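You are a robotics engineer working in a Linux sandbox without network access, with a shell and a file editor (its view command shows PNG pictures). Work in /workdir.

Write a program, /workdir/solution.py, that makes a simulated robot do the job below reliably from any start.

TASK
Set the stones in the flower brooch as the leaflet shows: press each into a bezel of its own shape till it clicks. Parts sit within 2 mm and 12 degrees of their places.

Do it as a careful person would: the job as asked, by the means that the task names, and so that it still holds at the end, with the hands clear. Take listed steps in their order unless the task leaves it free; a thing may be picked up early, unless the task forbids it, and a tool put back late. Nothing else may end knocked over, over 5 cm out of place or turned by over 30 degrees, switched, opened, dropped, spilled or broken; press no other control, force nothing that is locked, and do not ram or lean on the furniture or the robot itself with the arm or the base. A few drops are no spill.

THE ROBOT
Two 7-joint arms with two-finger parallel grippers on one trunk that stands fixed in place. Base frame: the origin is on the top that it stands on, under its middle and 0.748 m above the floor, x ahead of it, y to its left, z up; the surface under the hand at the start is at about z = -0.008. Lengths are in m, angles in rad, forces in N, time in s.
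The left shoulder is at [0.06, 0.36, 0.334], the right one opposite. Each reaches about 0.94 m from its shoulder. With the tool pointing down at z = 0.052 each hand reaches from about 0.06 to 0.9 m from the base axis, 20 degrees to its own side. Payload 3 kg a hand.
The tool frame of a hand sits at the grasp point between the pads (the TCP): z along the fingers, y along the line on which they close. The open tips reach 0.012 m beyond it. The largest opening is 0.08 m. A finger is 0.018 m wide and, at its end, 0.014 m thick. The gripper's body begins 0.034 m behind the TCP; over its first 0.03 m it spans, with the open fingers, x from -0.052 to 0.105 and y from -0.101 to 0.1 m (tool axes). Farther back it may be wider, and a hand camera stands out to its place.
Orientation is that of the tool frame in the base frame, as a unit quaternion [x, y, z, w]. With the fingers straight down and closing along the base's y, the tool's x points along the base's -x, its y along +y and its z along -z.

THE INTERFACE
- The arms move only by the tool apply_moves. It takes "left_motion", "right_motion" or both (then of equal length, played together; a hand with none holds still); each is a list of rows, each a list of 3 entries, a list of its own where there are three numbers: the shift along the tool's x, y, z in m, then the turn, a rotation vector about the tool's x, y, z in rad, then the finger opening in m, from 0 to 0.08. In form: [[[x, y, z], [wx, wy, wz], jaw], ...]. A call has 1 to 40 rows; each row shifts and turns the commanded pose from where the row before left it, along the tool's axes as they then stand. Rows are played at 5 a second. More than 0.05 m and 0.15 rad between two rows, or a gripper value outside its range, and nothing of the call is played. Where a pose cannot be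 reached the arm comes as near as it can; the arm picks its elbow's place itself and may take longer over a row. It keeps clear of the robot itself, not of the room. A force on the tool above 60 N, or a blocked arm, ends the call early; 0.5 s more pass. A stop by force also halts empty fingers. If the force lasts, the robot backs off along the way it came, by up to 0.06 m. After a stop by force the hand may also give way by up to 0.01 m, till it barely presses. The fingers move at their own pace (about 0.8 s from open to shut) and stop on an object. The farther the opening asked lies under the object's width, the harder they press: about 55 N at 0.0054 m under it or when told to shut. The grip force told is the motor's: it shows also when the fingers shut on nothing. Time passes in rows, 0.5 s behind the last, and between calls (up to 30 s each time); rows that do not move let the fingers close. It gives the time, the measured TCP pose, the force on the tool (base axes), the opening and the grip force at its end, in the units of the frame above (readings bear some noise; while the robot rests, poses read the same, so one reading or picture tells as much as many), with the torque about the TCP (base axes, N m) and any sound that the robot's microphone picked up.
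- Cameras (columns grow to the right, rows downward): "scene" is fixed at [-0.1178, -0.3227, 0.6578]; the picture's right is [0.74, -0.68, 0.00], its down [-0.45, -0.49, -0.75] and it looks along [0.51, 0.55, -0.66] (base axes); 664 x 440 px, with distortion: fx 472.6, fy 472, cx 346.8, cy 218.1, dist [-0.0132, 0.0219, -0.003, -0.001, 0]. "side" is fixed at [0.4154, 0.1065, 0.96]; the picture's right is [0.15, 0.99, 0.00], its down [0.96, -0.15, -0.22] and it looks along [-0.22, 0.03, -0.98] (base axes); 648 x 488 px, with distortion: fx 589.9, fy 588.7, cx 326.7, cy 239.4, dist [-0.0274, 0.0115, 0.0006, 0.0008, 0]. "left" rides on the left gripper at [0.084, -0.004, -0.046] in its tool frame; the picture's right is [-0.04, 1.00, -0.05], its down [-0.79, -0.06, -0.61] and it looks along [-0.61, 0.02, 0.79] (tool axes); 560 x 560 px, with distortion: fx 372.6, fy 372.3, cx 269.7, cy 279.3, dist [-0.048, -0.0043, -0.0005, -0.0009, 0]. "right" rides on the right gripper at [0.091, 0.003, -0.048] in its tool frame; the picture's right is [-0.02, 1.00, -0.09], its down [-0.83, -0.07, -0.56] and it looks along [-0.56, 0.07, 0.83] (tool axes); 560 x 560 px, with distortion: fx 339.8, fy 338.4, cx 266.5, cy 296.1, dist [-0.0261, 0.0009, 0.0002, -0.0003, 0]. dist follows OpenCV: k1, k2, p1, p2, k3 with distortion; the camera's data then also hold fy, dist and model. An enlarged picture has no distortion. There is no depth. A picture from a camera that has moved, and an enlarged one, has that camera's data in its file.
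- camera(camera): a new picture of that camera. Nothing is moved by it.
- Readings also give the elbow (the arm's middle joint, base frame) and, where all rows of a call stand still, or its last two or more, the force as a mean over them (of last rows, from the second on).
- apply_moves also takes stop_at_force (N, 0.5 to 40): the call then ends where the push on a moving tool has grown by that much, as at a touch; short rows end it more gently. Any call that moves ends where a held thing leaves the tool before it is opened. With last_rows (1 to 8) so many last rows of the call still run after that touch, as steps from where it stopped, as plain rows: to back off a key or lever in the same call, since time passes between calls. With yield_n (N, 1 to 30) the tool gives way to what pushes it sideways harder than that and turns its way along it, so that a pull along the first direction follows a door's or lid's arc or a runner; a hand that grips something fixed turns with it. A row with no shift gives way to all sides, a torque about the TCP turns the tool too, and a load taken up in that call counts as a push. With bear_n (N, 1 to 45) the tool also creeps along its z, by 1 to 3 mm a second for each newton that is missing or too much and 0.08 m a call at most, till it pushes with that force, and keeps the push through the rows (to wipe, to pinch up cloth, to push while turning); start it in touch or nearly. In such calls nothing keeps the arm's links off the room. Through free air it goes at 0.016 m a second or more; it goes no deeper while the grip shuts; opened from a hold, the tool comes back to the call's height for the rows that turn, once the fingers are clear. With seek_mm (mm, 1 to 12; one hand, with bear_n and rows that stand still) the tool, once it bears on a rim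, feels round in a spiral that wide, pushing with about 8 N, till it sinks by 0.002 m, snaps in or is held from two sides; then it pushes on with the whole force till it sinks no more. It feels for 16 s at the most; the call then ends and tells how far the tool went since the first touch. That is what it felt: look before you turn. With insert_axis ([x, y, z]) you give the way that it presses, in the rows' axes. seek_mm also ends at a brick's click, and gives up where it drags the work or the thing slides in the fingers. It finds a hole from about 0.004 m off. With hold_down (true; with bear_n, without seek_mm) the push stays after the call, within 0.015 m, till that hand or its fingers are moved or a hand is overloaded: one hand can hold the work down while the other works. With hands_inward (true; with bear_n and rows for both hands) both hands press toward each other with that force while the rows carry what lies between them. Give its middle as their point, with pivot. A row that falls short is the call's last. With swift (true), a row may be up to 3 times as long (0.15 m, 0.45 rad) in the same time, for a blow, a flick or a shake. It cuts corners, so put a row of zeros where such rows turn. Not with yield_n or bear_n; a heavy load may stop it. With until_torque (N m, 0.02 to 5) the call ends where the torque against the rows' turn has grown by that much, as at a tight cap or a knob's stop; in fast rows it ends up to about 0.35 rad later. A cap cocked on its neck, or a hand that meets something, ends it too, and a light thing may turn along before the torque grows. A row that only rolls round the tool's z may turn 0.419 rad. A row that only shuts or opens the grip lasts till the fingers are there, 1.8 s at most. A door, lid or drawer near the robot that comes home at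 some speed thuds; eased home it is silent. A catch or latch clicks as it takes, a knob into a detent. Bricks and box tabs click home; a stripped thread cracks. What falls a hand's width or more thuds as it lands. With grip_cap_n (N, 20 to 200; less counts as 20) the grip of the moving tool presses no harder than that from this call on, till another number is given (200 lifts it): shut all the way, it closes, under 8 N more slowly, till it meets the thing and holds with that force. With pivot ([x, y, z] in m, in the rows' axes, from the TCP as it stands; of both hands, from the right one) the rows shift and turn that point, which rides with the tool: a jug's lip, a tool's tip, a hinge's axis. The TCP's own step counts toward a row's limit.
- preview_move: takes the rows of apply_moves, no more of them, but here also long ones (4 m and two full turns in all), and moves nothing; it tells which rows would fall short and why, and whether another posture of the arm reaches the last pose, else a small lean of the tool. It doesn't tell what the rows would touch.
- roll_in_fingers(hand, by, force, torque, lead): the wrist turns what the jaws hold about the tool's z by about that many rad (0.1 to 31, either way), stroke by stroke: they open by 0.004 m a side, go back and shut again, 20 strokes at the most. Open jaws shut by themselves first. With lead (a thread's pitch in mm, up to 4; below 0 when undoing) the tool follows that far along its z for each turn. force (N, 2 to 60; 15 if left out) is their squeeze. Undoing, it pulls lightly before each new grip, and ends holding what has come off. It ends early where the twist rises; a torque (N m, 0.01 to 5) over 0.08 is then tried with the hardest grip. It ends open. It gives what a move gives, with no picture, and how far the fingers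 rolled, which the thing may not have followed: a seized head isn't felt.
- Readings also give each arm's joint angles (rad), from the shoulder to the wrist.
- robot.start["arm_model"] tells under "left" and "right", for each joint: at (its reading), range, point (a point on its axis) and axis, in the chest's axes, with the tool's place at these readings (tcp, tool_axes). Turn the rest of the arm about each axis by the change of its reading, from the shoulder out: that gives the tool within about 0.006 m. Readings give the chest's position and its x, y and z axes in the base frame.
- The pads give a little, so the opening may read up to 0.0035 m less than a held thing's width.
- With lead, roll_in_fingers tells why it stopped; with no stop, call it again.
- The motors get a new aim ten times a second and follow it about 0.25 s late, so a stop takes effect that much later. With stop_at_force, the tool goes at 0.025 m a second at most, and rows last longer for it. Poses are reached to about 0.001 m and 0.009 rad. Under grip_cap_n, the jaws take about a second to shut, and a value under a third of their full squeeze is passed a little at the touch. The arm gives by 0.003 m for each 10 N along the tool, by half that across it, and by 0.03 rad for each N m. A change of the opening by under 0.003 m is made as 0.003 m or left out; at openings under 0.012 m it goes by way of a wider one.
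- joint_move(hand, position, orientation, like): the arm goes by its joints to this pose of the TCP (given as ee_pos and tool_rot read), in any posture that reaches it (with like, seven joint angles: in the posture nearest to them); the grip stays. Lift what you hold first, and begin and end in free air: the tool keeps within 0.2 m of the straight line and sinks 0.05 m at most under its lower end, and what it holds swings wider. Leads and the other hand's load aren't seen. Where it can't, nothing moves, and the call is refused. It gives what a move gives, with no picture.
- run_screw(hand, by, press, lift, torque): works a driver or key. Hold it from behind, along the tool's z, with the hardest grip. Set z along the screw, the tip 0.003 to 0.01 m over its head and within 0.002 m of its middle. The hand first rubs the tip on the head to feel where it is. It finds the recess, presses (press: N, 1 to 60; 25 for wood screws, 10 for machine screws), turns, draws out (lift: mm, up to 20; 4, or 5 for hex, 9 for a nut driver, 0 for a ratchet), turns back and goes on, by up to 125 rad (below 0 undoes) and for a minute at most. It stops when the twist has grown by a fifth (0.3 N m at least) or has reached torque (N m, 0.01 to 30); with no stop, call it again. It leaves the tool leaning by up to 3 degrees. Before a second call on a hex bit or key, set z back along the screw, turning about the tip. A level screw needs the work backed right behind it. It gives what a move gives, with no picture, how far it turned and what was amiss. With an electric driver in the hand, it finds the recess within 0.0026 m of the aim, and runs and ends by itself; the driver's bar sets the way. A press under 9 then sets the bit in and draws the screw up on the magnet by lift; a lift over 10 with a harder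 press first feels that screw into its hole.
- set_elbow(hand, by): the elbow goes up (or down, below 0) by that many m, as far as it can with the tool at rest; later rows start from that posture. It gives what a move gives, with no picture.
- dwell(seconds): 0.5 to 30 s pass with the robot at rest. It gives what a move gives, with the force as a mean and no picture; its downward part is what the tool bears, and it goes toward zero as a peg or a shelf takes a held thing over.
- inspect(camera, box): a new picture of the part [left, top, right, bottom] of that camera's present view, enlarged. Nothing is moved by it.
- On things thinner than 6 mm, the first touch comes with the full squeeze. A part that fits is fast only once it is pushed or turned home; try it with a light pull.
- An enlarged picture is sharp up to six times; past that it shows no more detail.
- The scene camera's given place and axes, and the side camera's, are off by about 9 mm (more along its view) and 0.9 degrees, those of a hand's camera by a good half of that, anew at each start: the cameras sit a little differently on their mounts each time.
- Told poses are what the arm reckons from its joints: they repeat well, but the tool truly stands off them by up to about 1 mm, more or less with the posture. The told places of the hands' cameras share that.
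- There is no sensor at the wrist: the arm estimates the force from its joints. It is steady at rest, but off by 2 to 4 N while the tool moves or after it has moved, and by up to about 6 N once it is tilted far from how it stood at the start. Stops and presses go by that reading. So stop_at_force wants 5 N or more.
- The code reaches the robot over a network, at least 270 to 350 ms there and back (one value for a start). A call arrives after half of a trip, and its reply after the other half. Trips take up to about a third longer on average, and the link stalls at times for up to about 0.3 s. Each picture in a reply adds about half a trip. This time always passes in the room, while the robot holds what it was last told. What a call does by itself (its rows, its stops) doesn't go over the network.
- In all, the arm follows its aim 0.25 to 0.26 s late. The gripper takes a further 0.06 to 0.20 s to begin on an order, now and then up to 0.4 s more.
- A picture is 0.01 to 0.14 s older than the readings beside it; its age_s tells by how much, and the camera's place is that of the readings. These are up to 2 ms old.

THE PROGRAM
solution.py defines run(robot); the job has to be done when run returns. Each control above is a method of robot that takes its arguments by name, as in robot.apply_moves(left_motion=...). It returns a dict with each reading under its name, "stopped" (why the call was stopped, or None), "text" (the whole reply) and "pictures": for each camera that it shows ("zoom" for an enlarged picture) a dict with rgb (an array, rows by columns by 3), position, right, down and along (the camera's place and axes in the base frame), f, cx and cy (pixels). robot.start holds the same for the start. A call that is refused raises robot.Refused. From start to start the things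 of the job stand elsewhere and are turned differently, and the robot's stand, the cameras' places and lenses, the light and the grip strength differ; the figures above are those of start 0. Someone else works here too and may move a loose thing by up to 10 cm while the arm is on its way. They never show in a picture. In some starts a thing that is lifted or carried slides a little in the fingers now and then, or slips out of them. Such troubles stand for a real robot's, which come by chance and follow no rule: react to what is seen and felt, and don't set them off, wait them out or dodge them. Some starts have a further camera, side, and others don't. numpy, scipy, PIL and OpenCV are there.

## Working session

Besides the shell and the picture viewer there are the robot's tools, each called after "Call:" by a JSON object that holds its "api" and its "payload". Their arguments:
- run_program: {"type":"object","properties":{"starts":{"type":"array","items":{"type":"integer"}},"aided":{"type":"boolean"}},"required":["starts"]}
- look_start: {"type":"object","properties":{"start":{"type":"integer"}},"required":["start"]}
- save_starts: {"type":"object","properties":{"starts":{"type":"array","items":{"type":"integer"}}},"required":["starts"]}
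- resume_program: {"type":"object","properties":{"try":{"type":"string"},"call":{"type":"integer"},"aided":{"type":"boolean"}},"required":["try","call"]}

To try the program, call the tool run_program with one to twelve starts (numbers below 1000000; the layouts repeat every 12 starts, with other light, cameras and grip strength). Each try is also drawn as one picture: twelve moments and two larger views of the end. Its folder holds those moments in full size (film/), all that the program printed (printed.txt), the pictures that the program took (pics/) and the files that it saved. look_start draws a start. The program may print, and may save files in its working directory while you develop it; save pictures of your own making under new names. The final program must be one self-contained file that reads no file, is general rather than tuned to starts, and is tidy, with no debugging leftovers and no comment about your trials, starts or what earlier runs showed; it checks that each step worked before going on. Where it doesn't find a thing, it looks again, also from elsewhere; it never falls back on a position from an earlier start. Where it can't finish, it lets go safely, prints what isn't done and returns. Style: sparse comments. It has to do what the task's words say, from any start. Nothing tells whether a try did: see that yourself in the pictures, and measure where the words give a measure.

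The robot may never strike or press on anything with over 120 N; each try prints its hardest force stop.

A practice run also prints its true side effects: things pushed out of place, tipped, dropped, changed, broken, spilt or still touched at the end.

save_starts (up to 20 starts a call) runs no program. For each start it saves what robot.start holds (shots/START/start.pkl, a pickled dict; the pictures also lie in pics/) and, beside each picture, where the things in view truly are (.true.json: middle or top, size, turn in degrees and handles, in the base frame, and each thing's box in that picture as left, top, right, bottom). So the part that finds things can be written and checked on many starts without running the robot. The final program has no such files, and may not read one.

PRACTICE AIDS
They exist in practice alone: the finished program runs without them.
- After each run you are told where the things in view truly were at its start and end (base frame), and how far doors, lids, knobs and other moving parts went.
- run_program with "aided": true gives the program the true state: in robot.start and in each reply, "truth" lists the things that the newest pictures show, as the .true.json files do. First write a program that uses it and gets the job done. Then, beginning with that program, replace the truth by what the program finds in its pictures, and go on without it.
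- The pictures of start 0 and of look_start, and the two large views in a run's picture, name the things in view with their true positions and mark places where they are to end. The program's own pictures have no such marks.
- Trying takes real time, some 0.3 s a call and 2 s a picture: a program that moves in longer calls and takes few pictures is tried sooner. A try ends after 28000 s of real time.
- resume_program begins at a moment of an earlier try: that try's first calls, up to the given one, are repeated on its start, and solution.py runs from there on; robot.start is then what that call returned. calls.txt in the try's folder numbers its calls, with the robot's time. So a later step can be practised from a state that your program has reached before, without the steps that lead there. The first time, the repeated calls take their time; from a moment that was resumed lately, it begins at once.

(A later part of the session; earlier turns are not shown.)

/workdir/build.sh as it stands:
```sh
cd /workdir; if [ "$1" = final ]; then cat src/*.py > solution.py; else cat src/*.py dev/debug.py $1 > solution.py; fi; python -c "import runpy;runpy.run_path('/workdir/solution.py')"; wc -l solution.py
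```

View /workdir/runs/037_start61013/film.png

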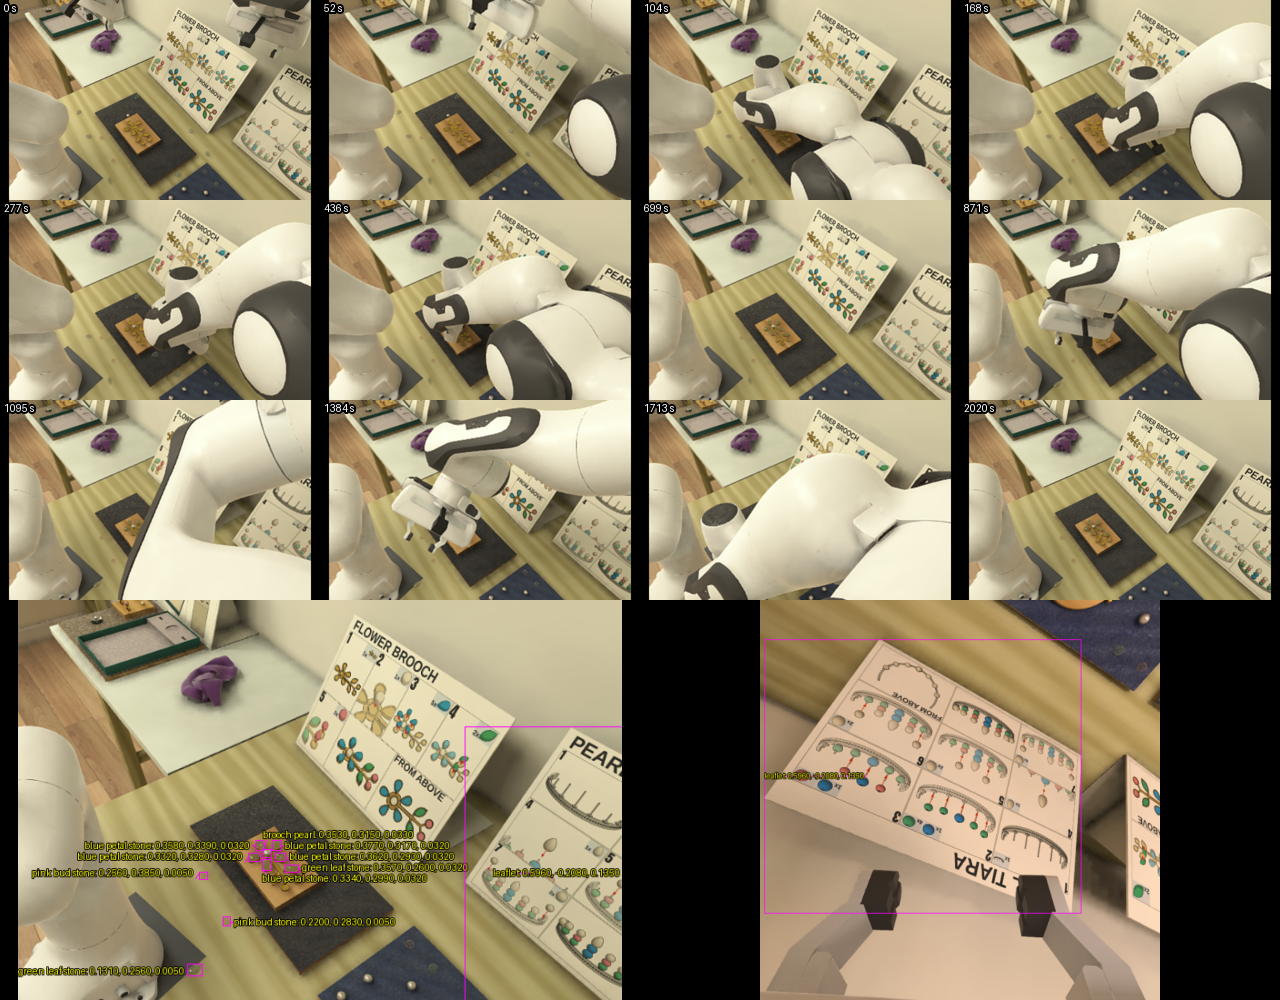

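View /workdir/runs/037_start50004/film.png

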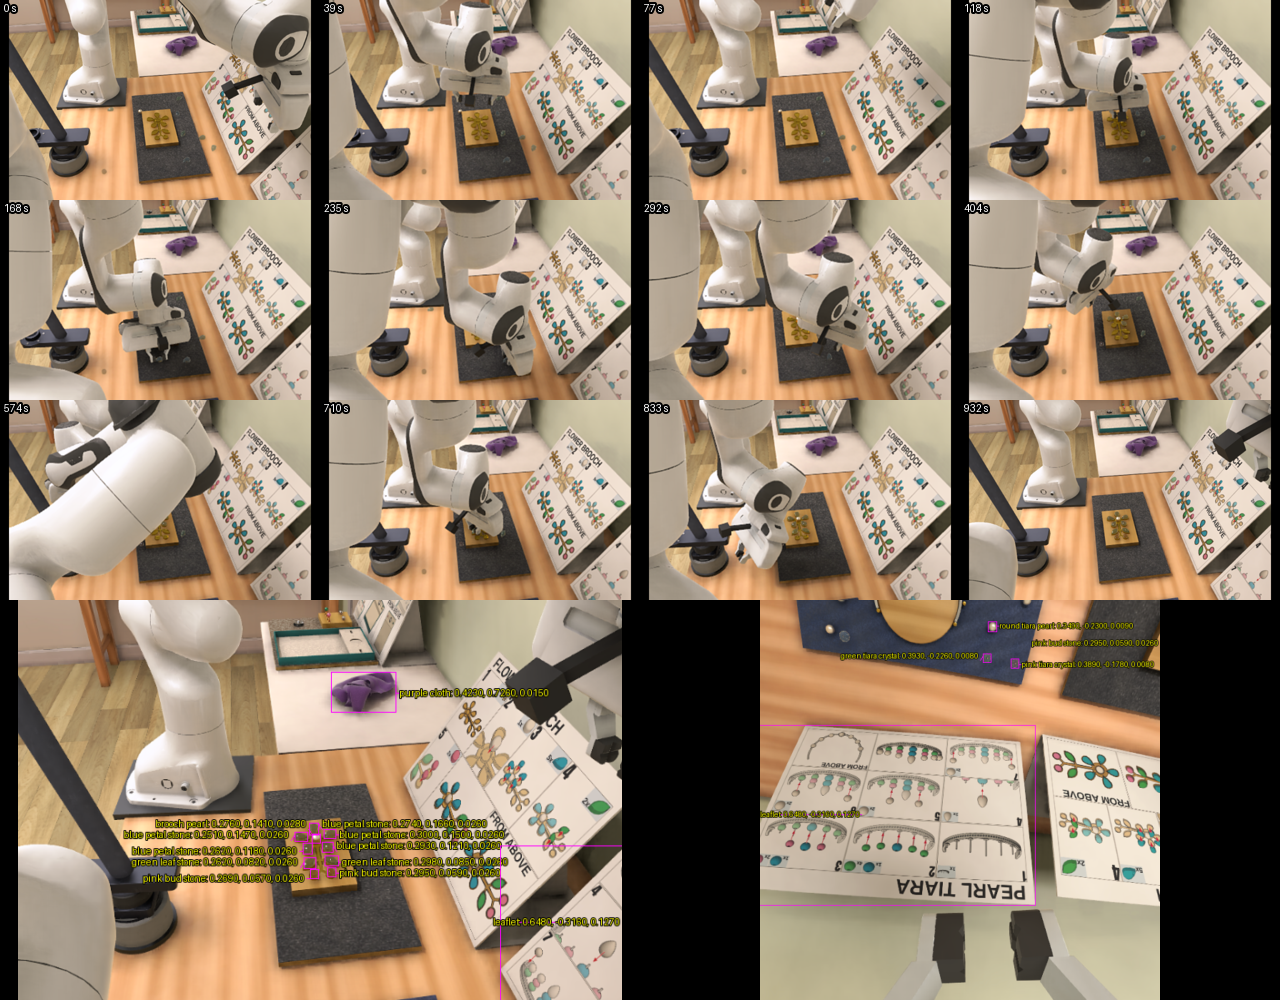

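```bash
cd /workdir && cat dev/debug.py; cat dev/sm; ls dev; awk '{printf "%s:%s:%s ", $1,$2,substr($4,1,1) $5 $6 $7} END{print ""}' runs/037_start61013/calls.txt | cut -c5000-14000
```

```text
# ======== DEV ONLY
import pickle as _pk, time as _tm, traceback as _tb
np.set_printoptions(precision=2,suppress=True,linewidth=220)
_F=None; _V=[]; _J=[]; _S={'t':0,'truth':[],'n':0}; _print=print
def LOG(*a): _print('%5.0f'%_S['t'],*a,file=_F,flush=True)
def print(*a): LOG('PRINT',*a); _S['last']=a; _S['n']+=1
def _st(s): return '%s %s yaw%.0f tilt%.0f q%.2f'%(s.kind,(s.middle*1e3).round(1),np.degrees(yaw_of(s.pose)),np.degrees(s.tilt),s.quality)
def _tr(p):
    c=[t for t in _S['truth'] if 'yaw' in t and np.linalg.norm(np.array(t['centre'])-p)<.02 and 'frame' not in t['name'] and 'board' not in t['name']]
    c.sort(key=lambda t:np.linalg.norm(np.array(t['centre'])-p))
    return '| TRUE %s %s %s %s'%(c[0]['name'],np.array(c[0]['centre'])*1e3,c[0]['yaw'],c[0]['tilt']) if c else ''
def _T(T): return '%s yaw%.0f lean%.0f roll%.0f'%((T[:3,3]*1e3).round(1),np.degrees(np.arctan2(-T[0,1],T[1,1])),-np.degrees(np.arcsin(T[2,0])),np.degrees(np.arcsin(T[2,1])))
def _wrap(cls,name,after=None,before=None):
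    f=getattr(cls,name) if cls else globals()[name]
    def g(*a,**k):
        if before: before(*a,**k)
        t=_tm.process_time(); r=f(*a,**k); _S['dt']=_tm.process_time()-t
        try:
            if after: after(r,*a,**k)
        except Exception as e: LOG('LOGERR',name,e)
        return r
    if cls: setattr(cls,name,g)
    else: globals()[name]=g
def _note(ok,arm,o):
    _S['t']=o['t']; arm.force=np.array(o[arm.side+'_ft_force'])
    if 'push_home' in [f.name for f in _tb.extract_stack()]: _S['push'].append('%s%s'%(arm.force.round().astype(int),(arm.pose[:3,3]*1e3-_S['T']).round(1))+(' '+o['heard'] if o.get('heard') else '')+('' if ok else '!'))
    elif not ok or o.get('heard'): LOG('  !',arm.side,str(o.get('stopped')).split('): ')[-1].replace("the force on the tool changed by as much as was asked; the commanded pose now lies on the row's line, as far along as the tool got",'F-stop'),o.get('heard'),*[k for k in o if 'out of reach' in k],'F',arm.force,'at',(arm.pose[:3,3]*1e3).round(1),'w',arm.width)
_wrap(Arm,'note',_note)
def _look(v,arm,*a,**k):
    v.n=len(_V); _V.append(dict(jpg=cv2.imencode('.png',v.rgb,[cv2.IMWRITE_PNG_COMPRESSION,1])[1],f=v.f,c=v.c,tool=v.tool,mount=arm.mount,told=arm.told,jaw=v.jaw,side=arm.side,clear=np.packbits(v.clear),by=[f.name for f in _tb.extract_stack() if f.name not in('g','_look','<listcomp>')][-1],truth=_S['truth'],
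        block=arm.room.block,scale=arm.room.scale,point=a[0] if a else None,seated=list(arm.room.seated),held=_S['job'].held and (_S['job'].held.kind,_S['job'].held.pose)))
_wrap(Arm,'look',_look)
_wrap(Arm,'jump',lambda r,arm,T,q: np.abs(arm.q-q).max()>.2 and LOG('  posture off',arm.side,q,arm.q))
_wrap(Arm,'route',lambda r,arm,q: len(r)>2 and LOG('  route',arm.side,len(r),round(_S['dt'],1)))
_wrap(None,'fit_mount',lambda r,f,b,told,*a,**k: b and LOG('mount',(inv(told)@r[0])[:3,3]*1e3,rotvec(inv(told)@r[0])*1e3,r[1][:3,3]*1e3,'s%.4f share%.2f'%r[2:],[v.jaw for v in f]))
_wrap(None,'mount_from_fingers',lambda r,v,told: LOG('mount0',(inv(told)@r[0])[:3,3]*1e3,'share%.2f'%r[1]))
_wrap(None,'tinted_spot',lambda r,*a: LOG('  pale %.3f'%r[0],(r[1]*1e3).round(),_tr(r[1])))
_wrap(None,'identify',lambda r,v,*a: LOG('  ident v%d'%v[0].n,r and _st(r),r and _tr(r.middle)))
_wrap(None,'find_leaflets',lambda r,P,*a: LOG('leaflets',len(P),[np.r_[T[:2,3]*1e3,np.degrees(yaw_of(T)),w*1e3].round() for T,w in r]))
_wrap(None,'recognise',lambda r,views,*a,**k: r and len(views)==1 and LOG('  rec v%s'%[v.n for v in views],_st(r[0]),'/',*['%s t%.0f %.2f'%(s.kind,np.degrees(s.tilt),s.quality) for s in r[1:] if s.kind!=r[0].kind or abs(s.tilt-r[0].tilt)>.5][:2],_tr(r[0].middle)))
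_wrap(Job,'survey',lambda r,j,*a: LOG('SURVEY',j.surveys,*['%s%.0f'%(s.kind[:3],s.trust*100) for s in j.room.loose]))
_wrap(Job,'examine',lambda r,j,s,k: LOG('EXAMINED',_st(r)))
_wrap(Job,'choose_grasp',lambda r,j,s,*a: LOG('GRASP',r[1] and (r[0].side,_T(r[1].tool),'w%.1f'%(r[1].width*1e3),bool(r[1].square),'c%.1f sw%.0f'%(r[1].cost,r[1].sweep*1e3)),'cpu%.1f'%_S['dt']))
_wrap(Job,'pick',lambda r,j,arm,*a: LOG('PICKED w',arm.width,'short',((j.held.pose-inv(a[1].tool)@a[0].pose)[:3,3]*1e3).round(1),'q',arm.q))
_wrap(Job,'shove',lambda r,j,s: LOG('SHOVED',_st(s),*[_T(a.pose) for a in j.arms]))
_wrap(Job,'set_down',before=lambda j,T: LOG('SETDOWN',_T(T),_st(j.held.within(T))))
_wrap(Job,'push_home',lambda r,j,T,*a: LOG('PUSH',r,*_S['push']),lambda j,T,*a:_S.update(push=[],T=T[:3,3]*1e3))
_wrap(Job,'prepare',lambda r,j:_pk.dump((vars(j.room),j.right.mount,j.left.mount),open('room.pkl','wb')))
def _fit(r,s,views,*a,**k):
    by=[f.name for f in _tb.extract_stack()]
    if 'recognise' not in by and 'identify' not in by: LOG('  fit',by[-3],'v%d'%views[0].n,_st(r),'d(tool)',((r.middle-s.middle)@views[0].tool[:3,:3]*1e3).round(1),_tr(r.middle))
_wrap(Stone,'fitted',_fit)
def _fe(r,views,*a):
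    if _tb.extract_stack()[-3].name=='track_block': LOG('  block v%d'%views[0].n,r[0]*1e3,round(r[1],2))
_wrap(None,'fit_edges',_fe)
_wrap(Job,'__init__',before=lambda j,r:_S.update(job=j))
class _R:
    def __init__(s,r): s.r=r
    def __getattr__(s,n): return getattr(s.r,n)
    def joint_move(s,**k):
        j=_S['job']; rec=[k['hand'],j.right.q,j.left.q,np.array(k['like'])]
        try: o=s.r.joint_move(**k)
        except s.r.Refused as e:
            _J.append(rec+[str(e)]); LOG('  REFUSED',*rec,np.round(k['position'],3)*1e3,str(e)[:30]); raise
        _J.append(rec+[None]); return o
    def inspect(s,**k):
        o=s.r.inspect(**k); _S['truth']=o.get('truth',[]); return o
_run=run
def run(robot):
    global _F
    _F=open('log.txt','w')
    try: _run(_R(robot))
    finally:
        _pk.dump(_V,open('views.pkl','wb')); _pk.dump(({k:v for k,v in robot.start.items() if k!='pictures'},_J),open('jumps.pkl','wb')); _print(_S.get('last'),'prints',_S['n'],'views',len(_V),'cpu',round(_tm.process_time()))
#!/bin/sh
for d in /workdir/runs/$1_*; do echo "== ${d##*start} refused $(grep -c REFUSED $d/log.txt) relays $(grep -c SETDOWN $d/log.txt) shoves $(grep -c SHOVED $d/log.txt) pushfail $(grep -c 'PUSH False' $d/log.txt) surveys $(grep -c SURVEY $d/log.txt) stops $(grep -c '  !' $d/log.txt):" $(grep -h PRINT $d/log.txt | cut -c13-60 | sort | uniq -c | sed 's/$/;/'); done
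arm0.py
arm1.py
arm2.py
b1.py
b2.py
base.py
c1.py
cal0.py
cal1.py
cover.py
debug.py
e1.py
e2.py
e3.py
e4.py
e5.py
e6.py
e7.py
ed.py
f1.py
f2.py
f3.py
f4.py
geo1.py
geo2.py
h1.py
hz.py
inj.py
jumps.py
k1.py
k2.py
lc
lg
lib.py
mont.py
old_view.py
rv.py
s1.py
s2.py
sm
truth.py
 433:712.7:a 434:713.9:j 435:714.2:i 436:716.6:a 437:717.7:a 438:719.0:a 439:720.2:a 440:721.7:j 441:722.8:a 442:725.1:j 443:726.7:a 444:727.1:i 445:729.9:j 446:730.3:i 447:745.1:a 448:748.9:j 449:749.2:i 450:749.7:i 451:750.3:i 452:750.9:i 453:751.5:i 454:752.1:i 455:752.7:i 456:753.3:i 457:753.9:i 458:754.5:i 459:755.1:i 460:756.0:i 461:757.0:i 462:758.0:i 463:759.0:i 464:760.1:i 465:761.0:i 466:762.0:i 467:762.9:i 468:764.0:i 469:764.9:i 470:765.9:i 471:766.8:i 472:767.8:i 473:768.7:i 474:769.7:i 475:770.6:i 476:771.5:i 477:772.4:i 478:773.3:i 479:774.3:i 480:775.2:i 481:776.2:i 482:779.6:j 483:781.1:a 484:781.4:i 485:784.8:j 486:785.2:i 487:797.9:j 488:798.2:i 489:801.4:j 490:802.7:j 491:803.1:i 492:812.4:a 493:818.1:j 494:818.5:i 495:819.0:i 496:819.6:i 497:820.3:i 498:820.9:i 499:821.5:i 500:822.0:i 501:822.6:i 502:823.2:i 503:823.8:i 504:824.4:i 505:825.0:i 506:825.5:i 507:826.1:i 508:827.1:i 509:828.1:i 510:829.1:i 511:830.1:i 512:831.2:i 513:832.2:i 514:833.3:i 515:834.2:i 516:835.3:i 517:836.3:i 518:837.3:i 519:838.3:i 520:839.3:i 521:840.3:i 522:841.2:i 523:842.2:i 524:843.3:i 525:844.3:i 526:845.4:i 527:846.3:i 528:847.3:i 529:848.3:i 530:849.2:i 531:850.3:i 532:851.3:i 533:852.3:i 534:855.1:j 535:858.7:j 536:860.1:a 537:860.5:i 538:863.2:j 539:863.5:i 540:870.8:j 541:872.6:j 542:875.7:j 543:879.8:j 544:880.2:i 545:882.9:j 546:883.3:i 547:890.1:j 548:892.2:j 549:895.9:j 550:898.8:j 551:902.6:j 552:903.0:i 553:905.8:j 554:906.2:i 555:911.4:j 556:915.2:j 557:928.9:j 558:961.8:j 559:962.1:i 560:964.9:j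 561:965.2:i 562:972.5:j 563:975.6:j 564:979.8:j 565:980.1:i 566:983.0:j 567:983.3:i 568:989.8:j 569:993.3:j 570:995.2:j 571:999.1:j 572:1001.9:j 573:1005.0:j 574:1007.5:j 575:1007.8:i 576:1010.5:j 577:1010.9:i 578:1016.6:j 579:1019.9:j 580:1024.2:j 581:1024.5:i 582:1027.3:j 583:1027.7:i 584:1034.4:j 585:1038.2:j 586:1041.3:j 587:1045.6:j 588:1046.0:i 589:1049.0:j 590:1051.5:j 591:1051.8:i 592:1059.3:j 593:1062.8:j 594:1094.9:j 595:1107.3:j 596:1109.8:j 597:1112.8:j 598:1114.2:j 599:1117.2:j 600:1121.0:j 601:1123.1:j 602:1125.2:j 603:1159.9:a 604:1172.0:j 605:1174.4:j 606:1176.8:j 607:1185.5:j 608:1194.6:j 609:1198.4:j 610:1200.7:j 611:1203.5:j 612:1203.8:i 613:1206.9:j 614:1207.2:i 615:1213.5:j 616:1215.6:j 617:1219.2:j 618:1223.3:j 619:1223.6:i 620:1226.2:j 621:1226.5:i 622:1231.7:j 623:1233.4:j 624:1236.7:j 625:1240.4:j 626:1240.7:i 627:1244.5:j 628:1244.8:i 629:1251.6:j 630:1254.2:j 631:1258.3:j 632:1261.0:j 633:1266.2:j 634:1266.5:i 635:1270.1:j 636:1270.4:i 637:1275.8:j 638:1278.1:j 639:1279.9:j 640:1281.4:j 641:1282.9:j 642:1284.5:j 643:1285.8:j 644:1289.9:j 645:1320.2:j 646:1326.3:j 647:1338.0:j 648:1340.2:j 649:1344.0:j 650:1348.1:j 651:1383.7:a 652:1403.1:a 653:1419.3:j 654:1422.0:j 655:1426.6:j 656:1429.9:j 657:1433.3:j 658:1435.9:j 659:1436.2:i 660:1439.0:j 661:1439.3:i 662:1447.3:j 663:1450.7:j 664:1454.7:j 665:1455.1:i 666:1457.8:j 667:1458.2:i 668:1463.1:j 669:1465.5:j 670:1469.1:j 671:1473.3:j 672:1473.7:i 673:1477.7:j 674:1478.0:i 675:1482.3:j 676:1484.0:j 677:1485.5:j 678:1489.2:j 679:1493.2:j 680:1493.5:i 681:1496.4:j 682:1496.7:i 683:1502.0:j 684:1504.7:j 685:1506.5:j 686:1510.6:j 687:1543.5:j 688:1543.9:i 689:1546.6:j 690:1547.0:i 691:1552.5:j 692:1555.6:j 693:1559.0:j 694:1562.1:j 695:1566.5:j 696:1566.8:i 697:1569.6:j 698:1569.9:i 699:1575.5:j 700:1578.7:j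 701:1581.7:j 702:1585.5:j 703:1588.7:j 704:1589.1:i 705:1592.1:j 706:1592.4:i 707:1596.7:j 708:1598.5:j 709:1602.1:j 710:1606.2:j 711:1606.6:i 712:1609.5:j 713:1609.8:i 714:1616.4:j 715:1620.0:j 716:1622.7:j 717:1626.6:j 718:1627.0:i 719:1630.2:j 720:1631.5:j 721:1631.9:i 722:1639.8:j 723:1643.8:j 724:1647.8:j 725:1648.1:i 726:1651.0:j 727:1651.4:i 728:1659.2:j 729:1661.2:j 730:1664.4:j 731:1667.4:j 732:1672.1:j 733:1672.4:i 734:1675.6:j 735:1675.9:i 736:1681.3:j 737:1684.0:j 738:1687.6:j 739:1692.2:j 740:1692.5:i 741:1695.4:j 742:1695.7:i 743:1700.8:j 744:1704.2:j 745:1708.8:j 746:1709.2:i 747:1712.8:j 748:1713.2:i 749:1717.1:j 750:1719.7:j 751:1722.9:j 752:1725.4:j 753:1729.2:j 754:1762.0:j 755:1762.4:i 756:1765.7:j 757:1766.0:i 758:1771.0:j 759:1785.6:j 760:1791.2:j 761:1803.3:j 762:1806.3:j 763:1808.9:j 764:1812.4:j 765:1812.7:i 766:1815.5:j 767:1815.9:i 768:1821.1:j 769:1823.6:j 770:1827.0:j 771:1831.2:j 772:1831.6:i 773:1834.3:j 774:1834.7:i 775:1839.8:j 776:1842.8:j 777:1846.3:j 778:1850.1:j 779:1850.4:i 780:1853.4:j 781:1853.7:i 782:1858.2:j 783:1860.4:j 784:1863.8:j 785:1865.9:j 786:1869.5:j 787:1872.5:j 788:1875.1:j 789:1875.4:i 790:1877.8:j 791:1880.2:j 792:1880.5:i 793:1885.6:j 794:1887.8:j 795:1890.9:j 796:1893.6:j 797:1897.1:j 798:1897.4:i 799:1901.0:j 800:1901.3:i 801:1906.4:j 802:1908.5:j 803:1912.5:j 804:1917.2:j 805:1917.5:i 806:1920.2:j 807:1920.5:i 808:1927.5:j 809:1929.6:j 810:1931.7:j 811:1935.1:j 812:1939.2:j 813:1939.5:i 814:1943.2:j 815:1943.5:i 816:1951.5:j 817:1953.6:j 818:1956.9:j 819:1961.1:j 820:1965.5:j 821:1965.8:i 822:1967.7:j 823:1969.5:j 824:1969.8:i 825:1976.5:j 826:1978.7:j 827:1981.4:j 828:1984.9:j 829:1986.8:j 830:2019.8:j 
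```

```bash
cd /workdir && sh build.sh && cat src/50_kin.py src/55_room.py src/65_grasp.py; cat dev/hz.py dev/ed.py
```

```text
1829 solution.py


# ---------------------------------------------------------------- kinematics

DOWN = frame(w=(0, np.pi, 0))


def apply(T, p):
    return (T[..., :3, :3] @ p[..., None])[..., 0] + T[..., :3, 3]


def angle_about(axis, u, v):
    return np.arctan2(np.cross(u, v) @ axis, dot(u, v) - (u @ axis) * (v @ axis))


def two_angles(a, b, u, v, branch):
    """Angles about the perpendicular axes a and b such that Ra Rb u = v."""
    s, t = v @ a, u @ b
    mid = s[..., None] * a + t[..., None] * b + (branch * np.sqrt(dot(u, u) - s * s - t * t))[..., None] * np.cross(a, b)
    return angle_about(a, mid, v), angle_about(b, u, mid)


class Chain:
    """Forward and closed-form inverse kinematics of one arm, and spheres that cover its links."""

    def __init__(self, start, side):
        model = start["arm_model"][side]
        chest = frame(start["chest position"])
        chest[:3, :3] = np.array(start["chest axes"]).T
        self.zero = np.array(model["at"])
        self.low, self.high = np.array(model["range"]).T
        self.point = carry(chest, model["point"])
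        self.axis = unit(np.array(model["axis"]) @ chest[:3, :3].T)
        self.tool = chest @ frame(model["tcp"], Rot.from_matrix(np.array(model["tool_axes"]).T).as_rotvec())
        self.shoulder, _, upper, elbow, wrist = self.point[:5]
        s, a = self.shoulder, self.axis
        fore = a[4] * np.sign(a[4] @ (wrist - elbow))
        balls = [(0, s - h * UP, 0.08) for h in (0.31, 0.25, 0.19, 0.13)]
        balls += [(0, s + k * a[1], 0.062) for k in (-0.068, 0, 0.068)]
        balls += [(1, s + k * (upper - s), 0.062) for k in (0.35, 0.55, 0.75)]
        balls += [(2, elbow + k * a[3], 0.058) for k in (-0.052, 0.052)]
        balls += [(4, wrist - d * fore + k * a[5], r) for d, k, r in (
            (0.3, 0, 0.06), (0.22, 0, 0.058), (0.15, 0.06, 0.045), (0.08, 0.085, 0.04), (0, 0.075, 0.056), (0, 0, 0.055))]
        balls += [(5, carry(self.tool, (0, 0, -d)), 0.05) for d in (0.25, 0.2, 0.14)]
        balls += [(6, carry(self.tool, p), 0.038) for p in (
            (0, -0.07, -0.068), (0, 0, -0.068), (0, 0.07, -0.068), (0.08, 0, -0.06))]
        self.link, self.centre, self.radius = (np.array(column) for column in zip(*balls))
        # The robot keeps its wrist this much farther from its own parts.
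        self.berth = np.maximum(0, 0.027 - 0.28 * np.linalg.norm(self.centre - wrist, axis=1)) * (self.link == 4)

    def joint(self, i, q):
        K = np.cross(np.eye(3), self.axis[i])
        d = (np.asarray(q) - self.zero[i])[..., None, None]
        T = np.zeros(d.shape[:-2] + (4, 4))
        T[..., :3, :3] = np.eye(3) + np.sin(d) * K + (1 - np.cos(d)) * (K @ K)
        T[..., :3, 3] = self.point[i] - T[..., :3, :3] @ self.point[i]
        T[..., 3, 3] = 1
        return T

    def undo(self, i, q):
        return self.joint(i, 2 * self.zero[i] - q)

    def forward(self, Q):
        """Tool poses and sphere centres for the postures Q."""
        links = [self.joint(0, Q[..., 0])]
        for i in range(1, 7):
            links.append(links[-1] @ self.joint(i, Q[..., i]))
        return links[-1] @ self.tool, apply(np.stack(links, -3)[..., self.link, :, :], self.centre)

    def postures(self, T, count=120):
        """All postures that reach the tool pose T, sampled over the last joint."""
        q7, wrist_branch, shoulder_branch = (g.ravel() for g in np.meshgrid(
            np.linspace(self.low[6] + 0.1, self.high[6] - 0.1, count), (1, -1), (1, -1)))
        a, z, s, e, w = self.axis, self.zero, self.shoulder, self.point[3], self.point[4]
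        G = T @ inv(self.tool) @ self.undo(6, q7)
        u, v = w - e, s - e
        with np.errstate(invalid="ignore"):
            span = apply(G, w) - s
            inner = np.arccos((u @ u + v @ v - dot(span, span)) / (2 * np.sqrt((u @ u) * (v @ v))))
            shut = angle_about(a[3], u, v)
            q4 = z[3] + shut - np.sign(shut) * inner
            d5, d6 = two_angles(a[4], a[5], apply(np.linalg.inv(G), s) - w, apply(self.undo(3, q4), s) - w, wrist_branch)
            R = (G @ self.undo(5, z[5] + d6) @ self.undo(4, z[4] + d5) @ self.undo(3, q4))[:, :3, :3]
            d1, d2 = two_angles(a[0], a[1], np.tile(a[2], (len(R), 1)), R @ a[2], shoulder_branch)
            rest = (self.undo(1, z[1] + d2) @ self.undo(0, z[0] + d1))[:, :3, :3] @ R
            Q = np.column_stack([z[0] + d1, z[1] + d2, z[2] + angle_about(a[2], a[1], rest @ a[1]), q4, z[4] + d5, z[5] + d6, q7])
            middle = (self.low + self.high) / 2
            Q = middle + wrap(Q - middle)
            return Q[self.slack(Q).min(-1) > 0.06]

    def slack(self, Q):
        return np.minimum(Q - self.low, self.high - Q)

    def strain(self, Q):
        """How awkward a posture is: twisted, stretched, folded or near a joint's end."""
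        swing, elbow, twist = np.abs(Q[:, 2:5]).T
        return (0.6 * swing ** 2 + 0.5 * twist ** 2 + 6 * (twist > 1.7) + 3 * np.exp(-self.slack(Q) / 0.12).sum(-1)
                + 8 * np.maximum(0, 1.0 - elbow) ** 2 + 20 * np.maximum(0, elbow - 2.65) * swing)


# ---------------------------------------------------------------- obstacles

def prism(T, outline, top):
    """Bounding planes (normal, offset) of an upright convex prism."""
    n = at_height(outward(outline), 0) @ T[:3, :3].T
    return np.vstack([np.column_stack([n, dot(n, carry(T, at_height(outline, 0)))]), [0, 0, 1, top]])


def hull_of(P):
    hull = cv2.convexHull((P[:, :2] / MM).astype(np.float32))
    return cv2.convexHull(cv2.approxPolyDP(hull, 0.3, True))[:, 0] * MM


def gap_to(planes, P):
    return (P @ planes[:, :3].T - planes[:, 3]).max(-1)


def gap_to_any(solids, P):
    return np.min([gap_to(planes, P) for planes in solids], 0)


def gap_to_balls(balls, P):
    return (cdist(P.reshape(-1, 3), balls[:, :3]) - balls[:, 3]).min(1).reshape(P.shape[:-1])


def box_points(low, high, step=1.0, sides=2):
    """Grid points of a box that lie on at least so many of its sides."""
    axes = [np.linspace(a, b, int(np.ceil((b - a) / step)) + 1) for a, b in zip(low, high)]
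    P = np.stack(np.meshgrid(*axes), -1).reshape(-1, 3)
    return P[(np.isclose(P, low) | np.isclose(P, high)).sum(1) >= sides]


TIP = 0.012
PALM = np.vstack([box_points((-0.022, -0.103, -0.11), (0.022, 0.103, -0.033), 0.02),
                  box_points((-0.052, -0.025, -0.085), (-0.03, 0.025, -0.0465), 0.025)])
CAMERA = box_points((-0.02, -0.013, -0.038), (0.02, 0.013, -0.01), 0.03)
FINGERTIP = box_points((-0.0088, 0, -0.006), (0.0088, 0.014, TIP), 0.003, 1)
FINGER = box_points((-0.0105, 0.008, -0.033), (0.0105, 0.026, -0.007), 0.03)


def both_fingers(P, jaw):
    return [(P + (0, jaw / 2, 0)) * (1, side, 1) for side in (1, -1)]


# Points of the hand, each with the distance from an arm's column at which the robot stops it.
KEEP_OFF = np.array([(0, 0.082, -0.054, 0.128), (0, -0.082, -0.054, 0.128), (0, 0, -0.07, 0.16),
                     (0.098, 0, -0.07, 0.119), (0, 0, -0.156, 0.158), (0, 0, -0.028, 0.124)])
# The trunk's pole and the backs of the arms' bases, as spheres (x, y, z, radius).
BODY = np.array([(0.025 - 0.19 * z, 0, z, 0.025) for z in np.arange(0.08, 0.9, 0.025)]
                + [(-0.02, y, 0.034, 0.095) for y in (-0.36, 0.36)])
# The pole's foot, the space behind it and its bracket; the plates that the arms stand on.
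TRUNK = [prism(np.eye(4), ngon(16, 0.056), 0.06), np.array([[0, 1, 0, 0.01], [0, -1, 0, 0.01], [0.98, 0, 0.19, 0]]),
         np.vstack([prism(flat(-0.01, 0, 0), rectangle(0.16, 0.05), 0.106), (0, 0, -1, -0.09)])]
PLATES = [prism(flat(0.025, y, 0), rectangle(0.27, 0.21), 0.0) for y in (-0.36, 0.36)]
# Space kept free beyond the right shoulder, and ahead of the work until the leaflets have been measured.
SIDE_WALL = [np.array([[0, 1, 0, -0.51]]), np.array([[0.25, 0.97, 0, -0.48]])]
UNSEEN = [np.array([[-1, 0, 0, -0.66]]), np.array([[-0.88, 0, 0.47, -0.34], [0, 0, 1, 0.28]])]


class Room:
    """What is known of the things on the table."""

    def __init__(self):
        self.block, self.scale, self.table = None, 1.0, 0.0
        self.leaflets, self.other_kit, self.tiara = UNSEEN, [], []
        self.loose, self.seated = [], {}

    @property
    def level(self):
        """Height of the TCP at which a held stone passes over the finished brooch."""
        return self.table + TABLE_DEPTH * self.scale + 0.046

    @property
    def tall(self):
        return TRUNK + SIDE_WALL + self.leaflets + self.tiara

    def grounds(self, margin=0.0):
        top, s = self.block[2, 3], self.scale
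        steps = [(BOARD, -MAT_DEPTH), (BLOCK, 0), (BROOCH, RIM)]
        return ([np.array([[0, 0, 1, self.table]])] + PLATES + self.other_kit
                + [prism(self.block, grown(outline * s, margin), top + z * s) for outline, z in steps])

    def ground_at(self, P):
        tops = [planes[-1, 3] for planes in self.grounds() if gap_to(planes, np.append(P[:2], -1)) < 0]
        return np.append(P[:2], max(tops))

    def hover(self, stone):
        """How far the stone's lowest point is off the ground round its middle; on the brooch, any height goes."""
        if self.on_block(stone.middle):
            return max(0.0, self.block[2, 3] - stone.bottom)
        return min(abs(stone.bottom - self.ground_at(stone.middle[:2] + d)[2]) for d in ngon(4, 5 * MM))

    def admits(self, stone):
        """Whether a loose stone can lie like this: not sunk into the block, nor in a seated one."""
        return (not (self.on_block(stone.middle) and self.hover(stone) > 2 * MM)
                and all(np.linalg.norm(other.middle - stone.middle) > 8 * MM for other in self.seated.values()))

    def low(self, but=None):
        stones = [stone for stone in self.loose if stone.trust > SURE] + list(self.seated.values())
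        return self.grounds(1.5 * MM) + [stone.footprint for stone in stones if stone is not but]

    def move_block(self, block):
        self.seated = {i: stone.within(block @ inv(self.block)) for i, stone in self.seated.items()}
        self.block = block

    def seat(self, i, block=None):
        return (self.block if block is None else block) @ bezel_frame(i, self.scale)

    def empty(self, kind):
        return [i for i, bezel in enumerate(BEZELS) if bezel[0] == kind and i not in self.seated]

    def surplus(self, kind):
        return sum(stone.kind == kind and stone.trust > SURE for stone in self.loose) - len(self.empty(kind))

    def on_block(self, P):
        return self.ground_at(P)[2] > self.block[2, 3] - MM

    def note_stone(self, stone, trust):
        twins = [other for other in self.loose if apart(other.middle, stone.middle) < 0.011]
        if trust >= max([PLAUSIBLE] + [twin.trust for twin in twins]):
            stone.trust = trust
            self.loose = [other for other in self.loose if other not in twins] + [stone]

    def note_leaflets(self, sheets):
        self.leaflets = [] if sheets else UNSEEN
        for T, width in sheets:
            face = T[:3, :3] @ unit((-1, 0, LEAFLET_SLOPE))
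            tent = prism(T, rectangle(0.3, width) + (0.147, 0), self.table + LEAFLET_HEIGHT)
            wall = prism(T, rectangle(0.3, width + 0.1) + (0.35, 0), 2.0)
            self.leaflets += [np.vstack([tent, np.append(face, face @ T[:3, 3] + 2 * MM)]), wall]
            for side in (1, -1):
                # Past the outermost sheets, the wall may come forward.
                if all(side * T[1, 3] >= side * other[1, 3] for other, _ in sheets):
                    corner = T @ flat(0.18, side * width / 2, 0, side * 0.26)
                    self.leaflets.append(-np.append(corner[:3, 0], corner[:3, 0] @ corner[:3, 3])[None])

    def note_other_kit(self, views):
        """The blue board beside the work: what lies on it belongs to another job."""
        z = self.block[2, 3] - MAT_DEPTH * self.scale
        mat = carry(self.block, along_loop(at_height(grown(BOARD, -0.015), -MAT_DEPTH), 0.01)[0] * self.scale)
        xy = np.vstack([blue_ground(view, mat, z) for view in views])
        if len(xy) > 50:
            centre, (a, b), angle = cv2.minAreaRect(xy.astype(np.float32))
            T = flat(*centre, 0, np.radians(angle))
            if abs(T[:3, 0] @ self.block[:3, 0]) < 0.7:
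                T, a, b = T @ flat(0, 0, 0, np.pi / 2), b, a
            near = np.sign(T[:3, 0] @ (self.block[:3, 3] - T[:3, 3]))
            self.other_kit = [prism(T, rectangle(a + 0.004, b + 0.004), z + 0.014)]
            self.tiara = [prism(T, rectangle(0.16, 0.16) + (near * (a / 2 - 0.195), 0), z + 0.07)]


# ---------------------------------------------------------------- ways to hold a stone

PLAY = 6 * MM
# Ever rougher grasps for a stone in a tight place: how far out on the pads it may sit, lift and sweeps (mm).
LAST_RESORTS = [(7, 0, [0]), (7, 2, [0]), (7, 0, [12, -12, 24, -24]), (14, 0, [10, -10, 24, -24]), (14, 3, [0, 10, -10])]


class Grasp(namedtuple("Grasp", "cost tool width square low sweep", defaults=[0.0])):
    @property
    def jaws(self):
        """The openings that the fingers pass, the widest first."""
        return np.linspace(min(0.08, self.width + PLAY + 2 * abs(self.sweep)), self.width, 3 if self.sweep else 2)

    def aside(self, sweep, lift):
        """The same grasp, higher and off centre: one finger sweeps the stone to the middle as it closes."""
        return self._replace(tool=shifted(self.tool @ frame((0, sweep, 0)), lift * UP), square=False, sweep=sweep)


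def contacts(P, d):
    """Where jaws that close along d meet the points P: the two spots, width, skew, and whether they meet two faces."""
    span = P @ d
    a, b = P[span > span.max() - 0.3 * MM], P[span < span.min() + 0.3 * MM]
    skew = np.arccos(min(1, unit(a.mean(0) - b.mean(0)) @ d))
    return (a.mean(0), b.mean(0)), np.ptp(span), skew, min(len(a), len(b)) > 1 and skew < 0.1


def pinches(stone, block):
    """Ways to close the fingers on a stone: cost, direction, the two spots that they touch and the width."""
    R = stone.pose[:3, :3]
    girdle = carry(stone.pose, at_height(OUTLINE[stone.kind] * stone.scale, (4.0 + 1.55 * np.cos(stone.tilt)) * MM))
    first = np.arctan2(R[2, 0], -R[2, 1]) if np.sin(stone.tilt) > 0.2 else 0.0
    half_turn = at_height(ngon(24, 1), 0)[:12]
    for d in carry(flat(0, 0, 0, first), half_turn) @ R.T:
        spots, width, skew, faces = contacts(girdle, d)
        yield 0.0 if faces else 0.3 + 5 * skew + 2 * (skew > 0.3), d, spots, width
    depth = SOLID[stone.kind][:, 2].max() * stone.scale
    yield 0.5, R[:, 2], carry(stone.pose, [0 * UP, depth * UP]), depth
    for d in half_turn @ block[:3, :3].T:
        spots, width, skew, _ = contacts(stone.corners, d)
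        yield 3 + 5 * skew, d, spots, width


def grasps(stone, block, spread=7 * MM):
    """Tool poses that hold the stone; a square one leaves its foot free and level, ready for the bezel."""
    for (cost, across, (a, b), width), side, roll in product(pinches(stone, block), (1, -1), (0, 0.17, -0.17)):
        y = unit(side * across + roll * UP)
        if abs(y[2]) > 0.25:
            continue
        x = unit(np.cross(UP, y))
        plumb = frame((a + b) / 2)
        plumb[:3, :3] = np.column_stack([x, y, np.cross(x, y)])
        stagger, _, drop = np.abs((a - b) / 2 @ plumb[:3, :3])
        tips = box_points((-0.0088, -width / 2 - 0.017, TIP), (0.0088, width / 2 + 0.017, TIP))
        for lean, offset in product(np.radians([0, 10, -10, 20, -20, 26, 30, 33, -30, -40, -46, -50, -53]),
                                    np.array([0, 3, -3, 6.5, -6.5]) * MM):
            along = 6.5 * MM * np.sin(lean) + offset
            if abs(along) > 7 * MM or abs(offset) + stagger > spread or (roll and (offset or abs(lean) > 0.4)):
                continue
            depth = 0.6 * stagger * abs(np.sin(lean)) + drop * np.cos(lean) - 10.3 * MM
            T = plumb @ frame(w=(0, -lean, 0)) @ frame((-along, 0, depth))
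            lift = max(0.0, stone.bottom + 0.7 * MM - carry(T, tips)[:, 2].min())
            if lift * np.cos(lean) + abs(roll) * width / 2 < 2 * MM:
                square = cost == lean == roll == 0 and abs(offset) < 4 * MM and stone.tilt < 0.1
                loose_bite = (100 + 600 * (drop > MM)) * lift
                yield Grasp(cost + 0.6 * abs(lean) + 8 * abs(roll) + 3 * abs(y[2]) + 200 * abs(offset) + loose_bite,
                            shifted(T, lift * UP), width, square, min(a[2], b[2]) < stone.bottom + 3 * MM)


def shoves(stone, stroke):
    """Tool poses whose shut fingertips stand just behind the stone, ready to push it along stroke, with their cost."""
    ahead = flat(*stone.middle[:2], stone.bottom, np.arctan2(stroke[1], stroke[0]))
    behind = carry(inv(ahead), stone.corners)[:, 0].min() - 3 * MM
    for turn, skew, lean in product(*map(np.radians, ([0, 90, 180, 270], [0, 14, -14], [0, 15, -15, 22, 28, -30, -42]))):
        T = flat(0, 0, 0, turn + skew) @ DOWN @ frame(w=(0, -lean, 0))
        tips = carry(T, np.vstack(both_fingers(FINGERTIP, 0)))
        for aside in (0, 0.4, -0.4, 0.85, -0.85) if T[0, 2] < 0.3 else ():
            y = aside * np.ptp(tips[:, 1]) / 2 - 7 * MM * T[1, 2]
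            x = behind - tips[np.abs(tips[:, 1] + y) < 9 * MM, 0].max()
            yield 2 * abs(lean) + 5 * abs(skew) + 4 * aside ** 2, ahead @ shifted(T, (x, y, 1.5 * MM - tips[:, 2].min()))


LEANS = np.array([DOWN @ frame(w=(0, -lean, 0)) for lean in np.radians(np.arange(-56, 39, 2))])


def landings(arm, held):
    """Ways to let go of a held stone over the origin, with their cost: upright is best, then on its side."""
    up = LEANS[:, 2, :3]
    bottom, tips, hand = ((up @ P.T).min(1) for P in (held.corners, FINGERTIP, arm.hand))
    lift = np.max([0.3 * MM - bottom, 0.8 * MM - tips, 2.5 * MM - hand], 0)
    tilt = np.degrees(np.arccos(np.clip(up @ held.pose[:3, 2], -1, 1)))
    on_end = up @ held.middle - bottom > 8.5 * MM * held.scale
    cost = np.min([tilt / 40 + (tilt / 35) ** 4, 6 + ((tilt - 88) / 8) ** 2 + 10 * on_end, 12 + (180 - tilt) / 20], 0)
    cost += ((lift + bottom) / (3.5 * MM)) ** 2
    return [(cost[i], shifted(LEANS[i], np.append(-carry(LEANS[i], held.middle)[:2], lift[i]))) for i in np.argsort(cost)[:4]]


def seatings(room, arm, held, width):
    """Ways to bring a squarely held stone into an empty bezel: cost, bezel and the turn within it."""
    ways, solids, count = [], room.low(), SYMMETRY[held.kind]
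    for i, k in product(room.empty(held.kind), range(0, count, 2 if count > 12 else 1)):
        turn = flat(0, 0, 0, k * 2 * np.pi / count)
        T = room.seat(i) @ turn @ inv(held.pose)
        if arm.fits(T, (width - 2 * MM, width + 4 * MM), solids):
            ways.append((arm.reach(T)[0], i, turn))
    return [way for way in ways if way[0] < np.inf]
import sys; sys.path.insert(0,'/workdir/dev')
from rv import *
class FR:
    Refused=RuntimeError
def mkjob(run):
    n=int(run.split('start')[1]); r=FR(); r.start=pickle.load(open('/workdir/shots/%d/start.pkl'%(n%12),'rb'))
    j=Job(r); v,j.right.mount,j.left.mount=pickle.load(open('/workdir/runs/%s/room.pkl'%run,'rb')); vars(j.room).update(v)
    for a in j.arms: a.q=a.rest(OVERVIEWS[0]); a.pose=a.aim=PARKED[a.side]
    return j
def mkstone(j,kind,x,y,yaw,rest=0):
    s=j.room.scale; R=RESTS[kind][rest]
    return Stone(kind,flat(*j.room.ground_at(np.array([x,y])*1e-3),np.radians(yaw))@shifted(R,R[:3,3]*(s-1)),s)
def gs(g): T=g.tool; return '%s yaw%.0f lean%.0f roll%.0f w%.1f c%.1f %s sw%.0f'%((T[:3,3]*1e3).round(1),np.degrees(np.arctan2(-T[0,1],T[1,1])),-np.degrees(np.arcsin(T[2,0])),np.degrees(np.arcsin(T[2,1])),g.width*1e3,g.cost,g.square,g.sweep*1e3)

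def sub(f,a,b):
    import glob
    f=glob.glob('/workdir/src/%s*'%f)[0] if '/' not in f else f
    s=open(f).read(); assert s.count(a)==1,(f,s.count(a),a); open(f,'w').write(s.replace(a,b))
def fn(f,name,new):
    import glob,re
    f=glob.glob('/workdir/src/%s*'%f)[0]
    s=open(f).read(); m=list(re.finditer(r'^( *)def %s\('%name,s,re.M)); assert len(m)==1,(name,len(m)); m=m[0]; ind=len(m.group(1))
    L=s[m.start():].split('\n'); k=1
    while k<len(L) and (not L[k].strip() or len(L[k])-len(L[k].lstrip())>ind): k+=1
    while not L[k-1].strip(): k-=1
    open(f,'w').write(s[:m.start()]+new.strip('\n')+'\n'+'\n'.join(L[k:]) if new else s[:m.start()].rstrip('\n')+'\n'+'\n'.join(L[k:]))
```

Call:
{"api": "run_program", "payload": {"starts": [61013,50004], "aided": true}}

```text
start 61013: the program ran to its end; ended at 822 s after 512 calls; force stops 0; side effects: none; picture: runs/038_start61013/film.png
truly, at the start (base frame, m): blue petal stone middle [0.49, 0.156, 0.005], turned -98.0 degrees; blue petal stone middle [0.279, 0.549, 0.005], turned -173.0 degrees; blue petal stone middle [0.446, 0.057, 0.005], turned -116.0 degrees; blue petal stone middle [0.23, 0.426, 0.005], turned 123.0 degrees; blue petal stone middle [0.319, 0.087, 0.005], turned 140.0 degrees; green leaf stone middle [0.165, 0.237, 0.005], turned 45.0 degrees; green leaf stone middle [0.483, 0.428, 0.017], turned -163.0 degrees; pink bud stone middle [0.22, 0.283, 0.005], turned 169.0 degrees; pink bud stone middle [0.256, 0.385, 0.005], turned 168.0 degrees; brooch pearl middle [0.385, 0.378, 0.018], turned -59.0 degrees; leaflet middle [0.675, 0.282, 0.135], turned -107.0 degrees; leaflet middle [0.596, -0.208, 0.135], turned -103.0 degrees; brooch frame middle [0.347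, 0.292, 0.025], turned -103.0 degrees; pink tiara crystal middle [0.376, 0.025, 0.017], turned -63.0 degrees; black project board middle [0.366, 0.288, 0.012], turned -103.0 degrees; green tiara crystal middle [0.365, -0.024, 0.017], turned -83.0 degrees
truly, at the end (base frame, m): blue petal stone middle [0.332, 0.325, 0.032], turned -32.0 degrees; blue petal stone middle [0.362, 0.29, 0.032], turned 112.0 degrees; blue petal stone middle [0.377, 0.314, 0.032], turned -176.0 degrees; blue petal stone middle [0.358, 0.336, 0.032], turned -104.0 degrees; blue petal stone middle [0.334, 0.297, 0.032], turned 41.0 degrees; green leaf stone middle [0.324, 0.265, 0.032], turned 26.0 degrees; green leaf stone middle [0.357, 0.257, 0.032], turned 126.0 degrees; pink bud stone middle [0.347, 0.234, 0.032], turned 78.0 degrees; pink bud stone middle [0.322, 0.24, 0.032], turned 135.0 degrees; brooch pearl middle [0.353, 0.312, 0.033], turned -107.0 degrees; leaflet middle [0.596, -0.208, 0.135], turned -103.0 degrees
('all stones are set',) prints 2 views 119 cpu 71

start 50004: the program ran to its end; ended at 1502 s after 514 calls; force stops 0; side effects: none; picture: runs/038_start50004/film.png
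truly, at the start (base frame, m): blue petal stone middle [0.447, 0.024, -0.003], turned -119.0 degrees; blue petal stone middle [0.103, 0.241, -0.003], turned -159.0 degrees; blue petal stone middle [0.351, -0.029, 0.009], turned -164.0 degrees; blue petal stone middle [0.418, 0.073, -0.003], turned -164.0 degrees; blue petal stone middle [0.349, 0.188, 0.009], turned 92.0 degrees; green leaf stone middle [0.356, 0.083, 0.009], turned -124.0 degrees; green leaf stone middle [0.365, 0.276, 0.009], turned -146.0 degrees; pink bud stone middle [0.218, 0.045, 0.009], turned 146.0 degrees; pink bud stone middle [0.107, -0.045, -0.003], turned -47.0 degrees; brooch pearl middle [0.215, 0.204, 0.011], turned -60.0 degrees; pink tiara crystal middle [0.389, -0.178, 0.008], turned -46.0 degrees; green tiara crystal middle [0.393, -0.226, 0.008], turned -66.0 degrees; leaflet middle [0.648, -0.316, 0.127], turned -81.0 degrees; leaflet middle [0.579, 0.139, 0.127], turned -87.0 degrees; round tiara pearl middle [0.349, -0.23, 0.009], turned -86.0 degrees; round tiara pearl middle [0.303, -0.189, 0.009], turned -86.0 degrees
truly, at the end (base frame, m): blue petal stone middle [0.275, 0.166, 0.026], turned -86.0 degrees; blue petal stone middle [0.07, 0.243, -0.003], turned 178.0 degrees; blue petal stone middle [0.301, 0.15, 0.026], turned -158.0 degrees; blue petal stone middle [0.252, 0.147, 0.026], turned -14.0 degrees; blue petal stone middle [0.263, 0.118, 0.026], turned 59.0 degrees; green leaf stone middle [0.356, 0.083, 0.009], turned -124.0 degrees; green leaf stone middle [0.365, 0.276, 0.009], turned -146.0 degrees; pink bud stone middle [0.218, 0.046, 0.009], turned 146.0 degrees; pink bud stone middle [0.107, -0.045, -0.003], turned -47.0 degrees; brooch pearl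 middle [0.277, 0.14, 0.028], turned -56.0 degrees; leaflet middle [0.648, -0.316, 0.127], turned -81.0 degrees; purple cloth middle [0.423, 0.726, 0.015], its own corners [[0.414, 0.737, -0.008], [0.392, 0.629, 0.004], [0.386, 0.68, 0.048], [0.488, 0.845, -0.008]], 26% lying open; green tiara crystal middle [0.393, -0.226, 0.008], turned -66.0 degrees; pink tiara crystal middle [0.389, -0.178, 0.008], turned -46.0 degrees; round tiara pearl middle [0.349, -0.23, 0.009], turned -86.0 degrees
('not set: petal, leaf, leaf, bud, bud',) prints 40 views 157 cpu 699
```

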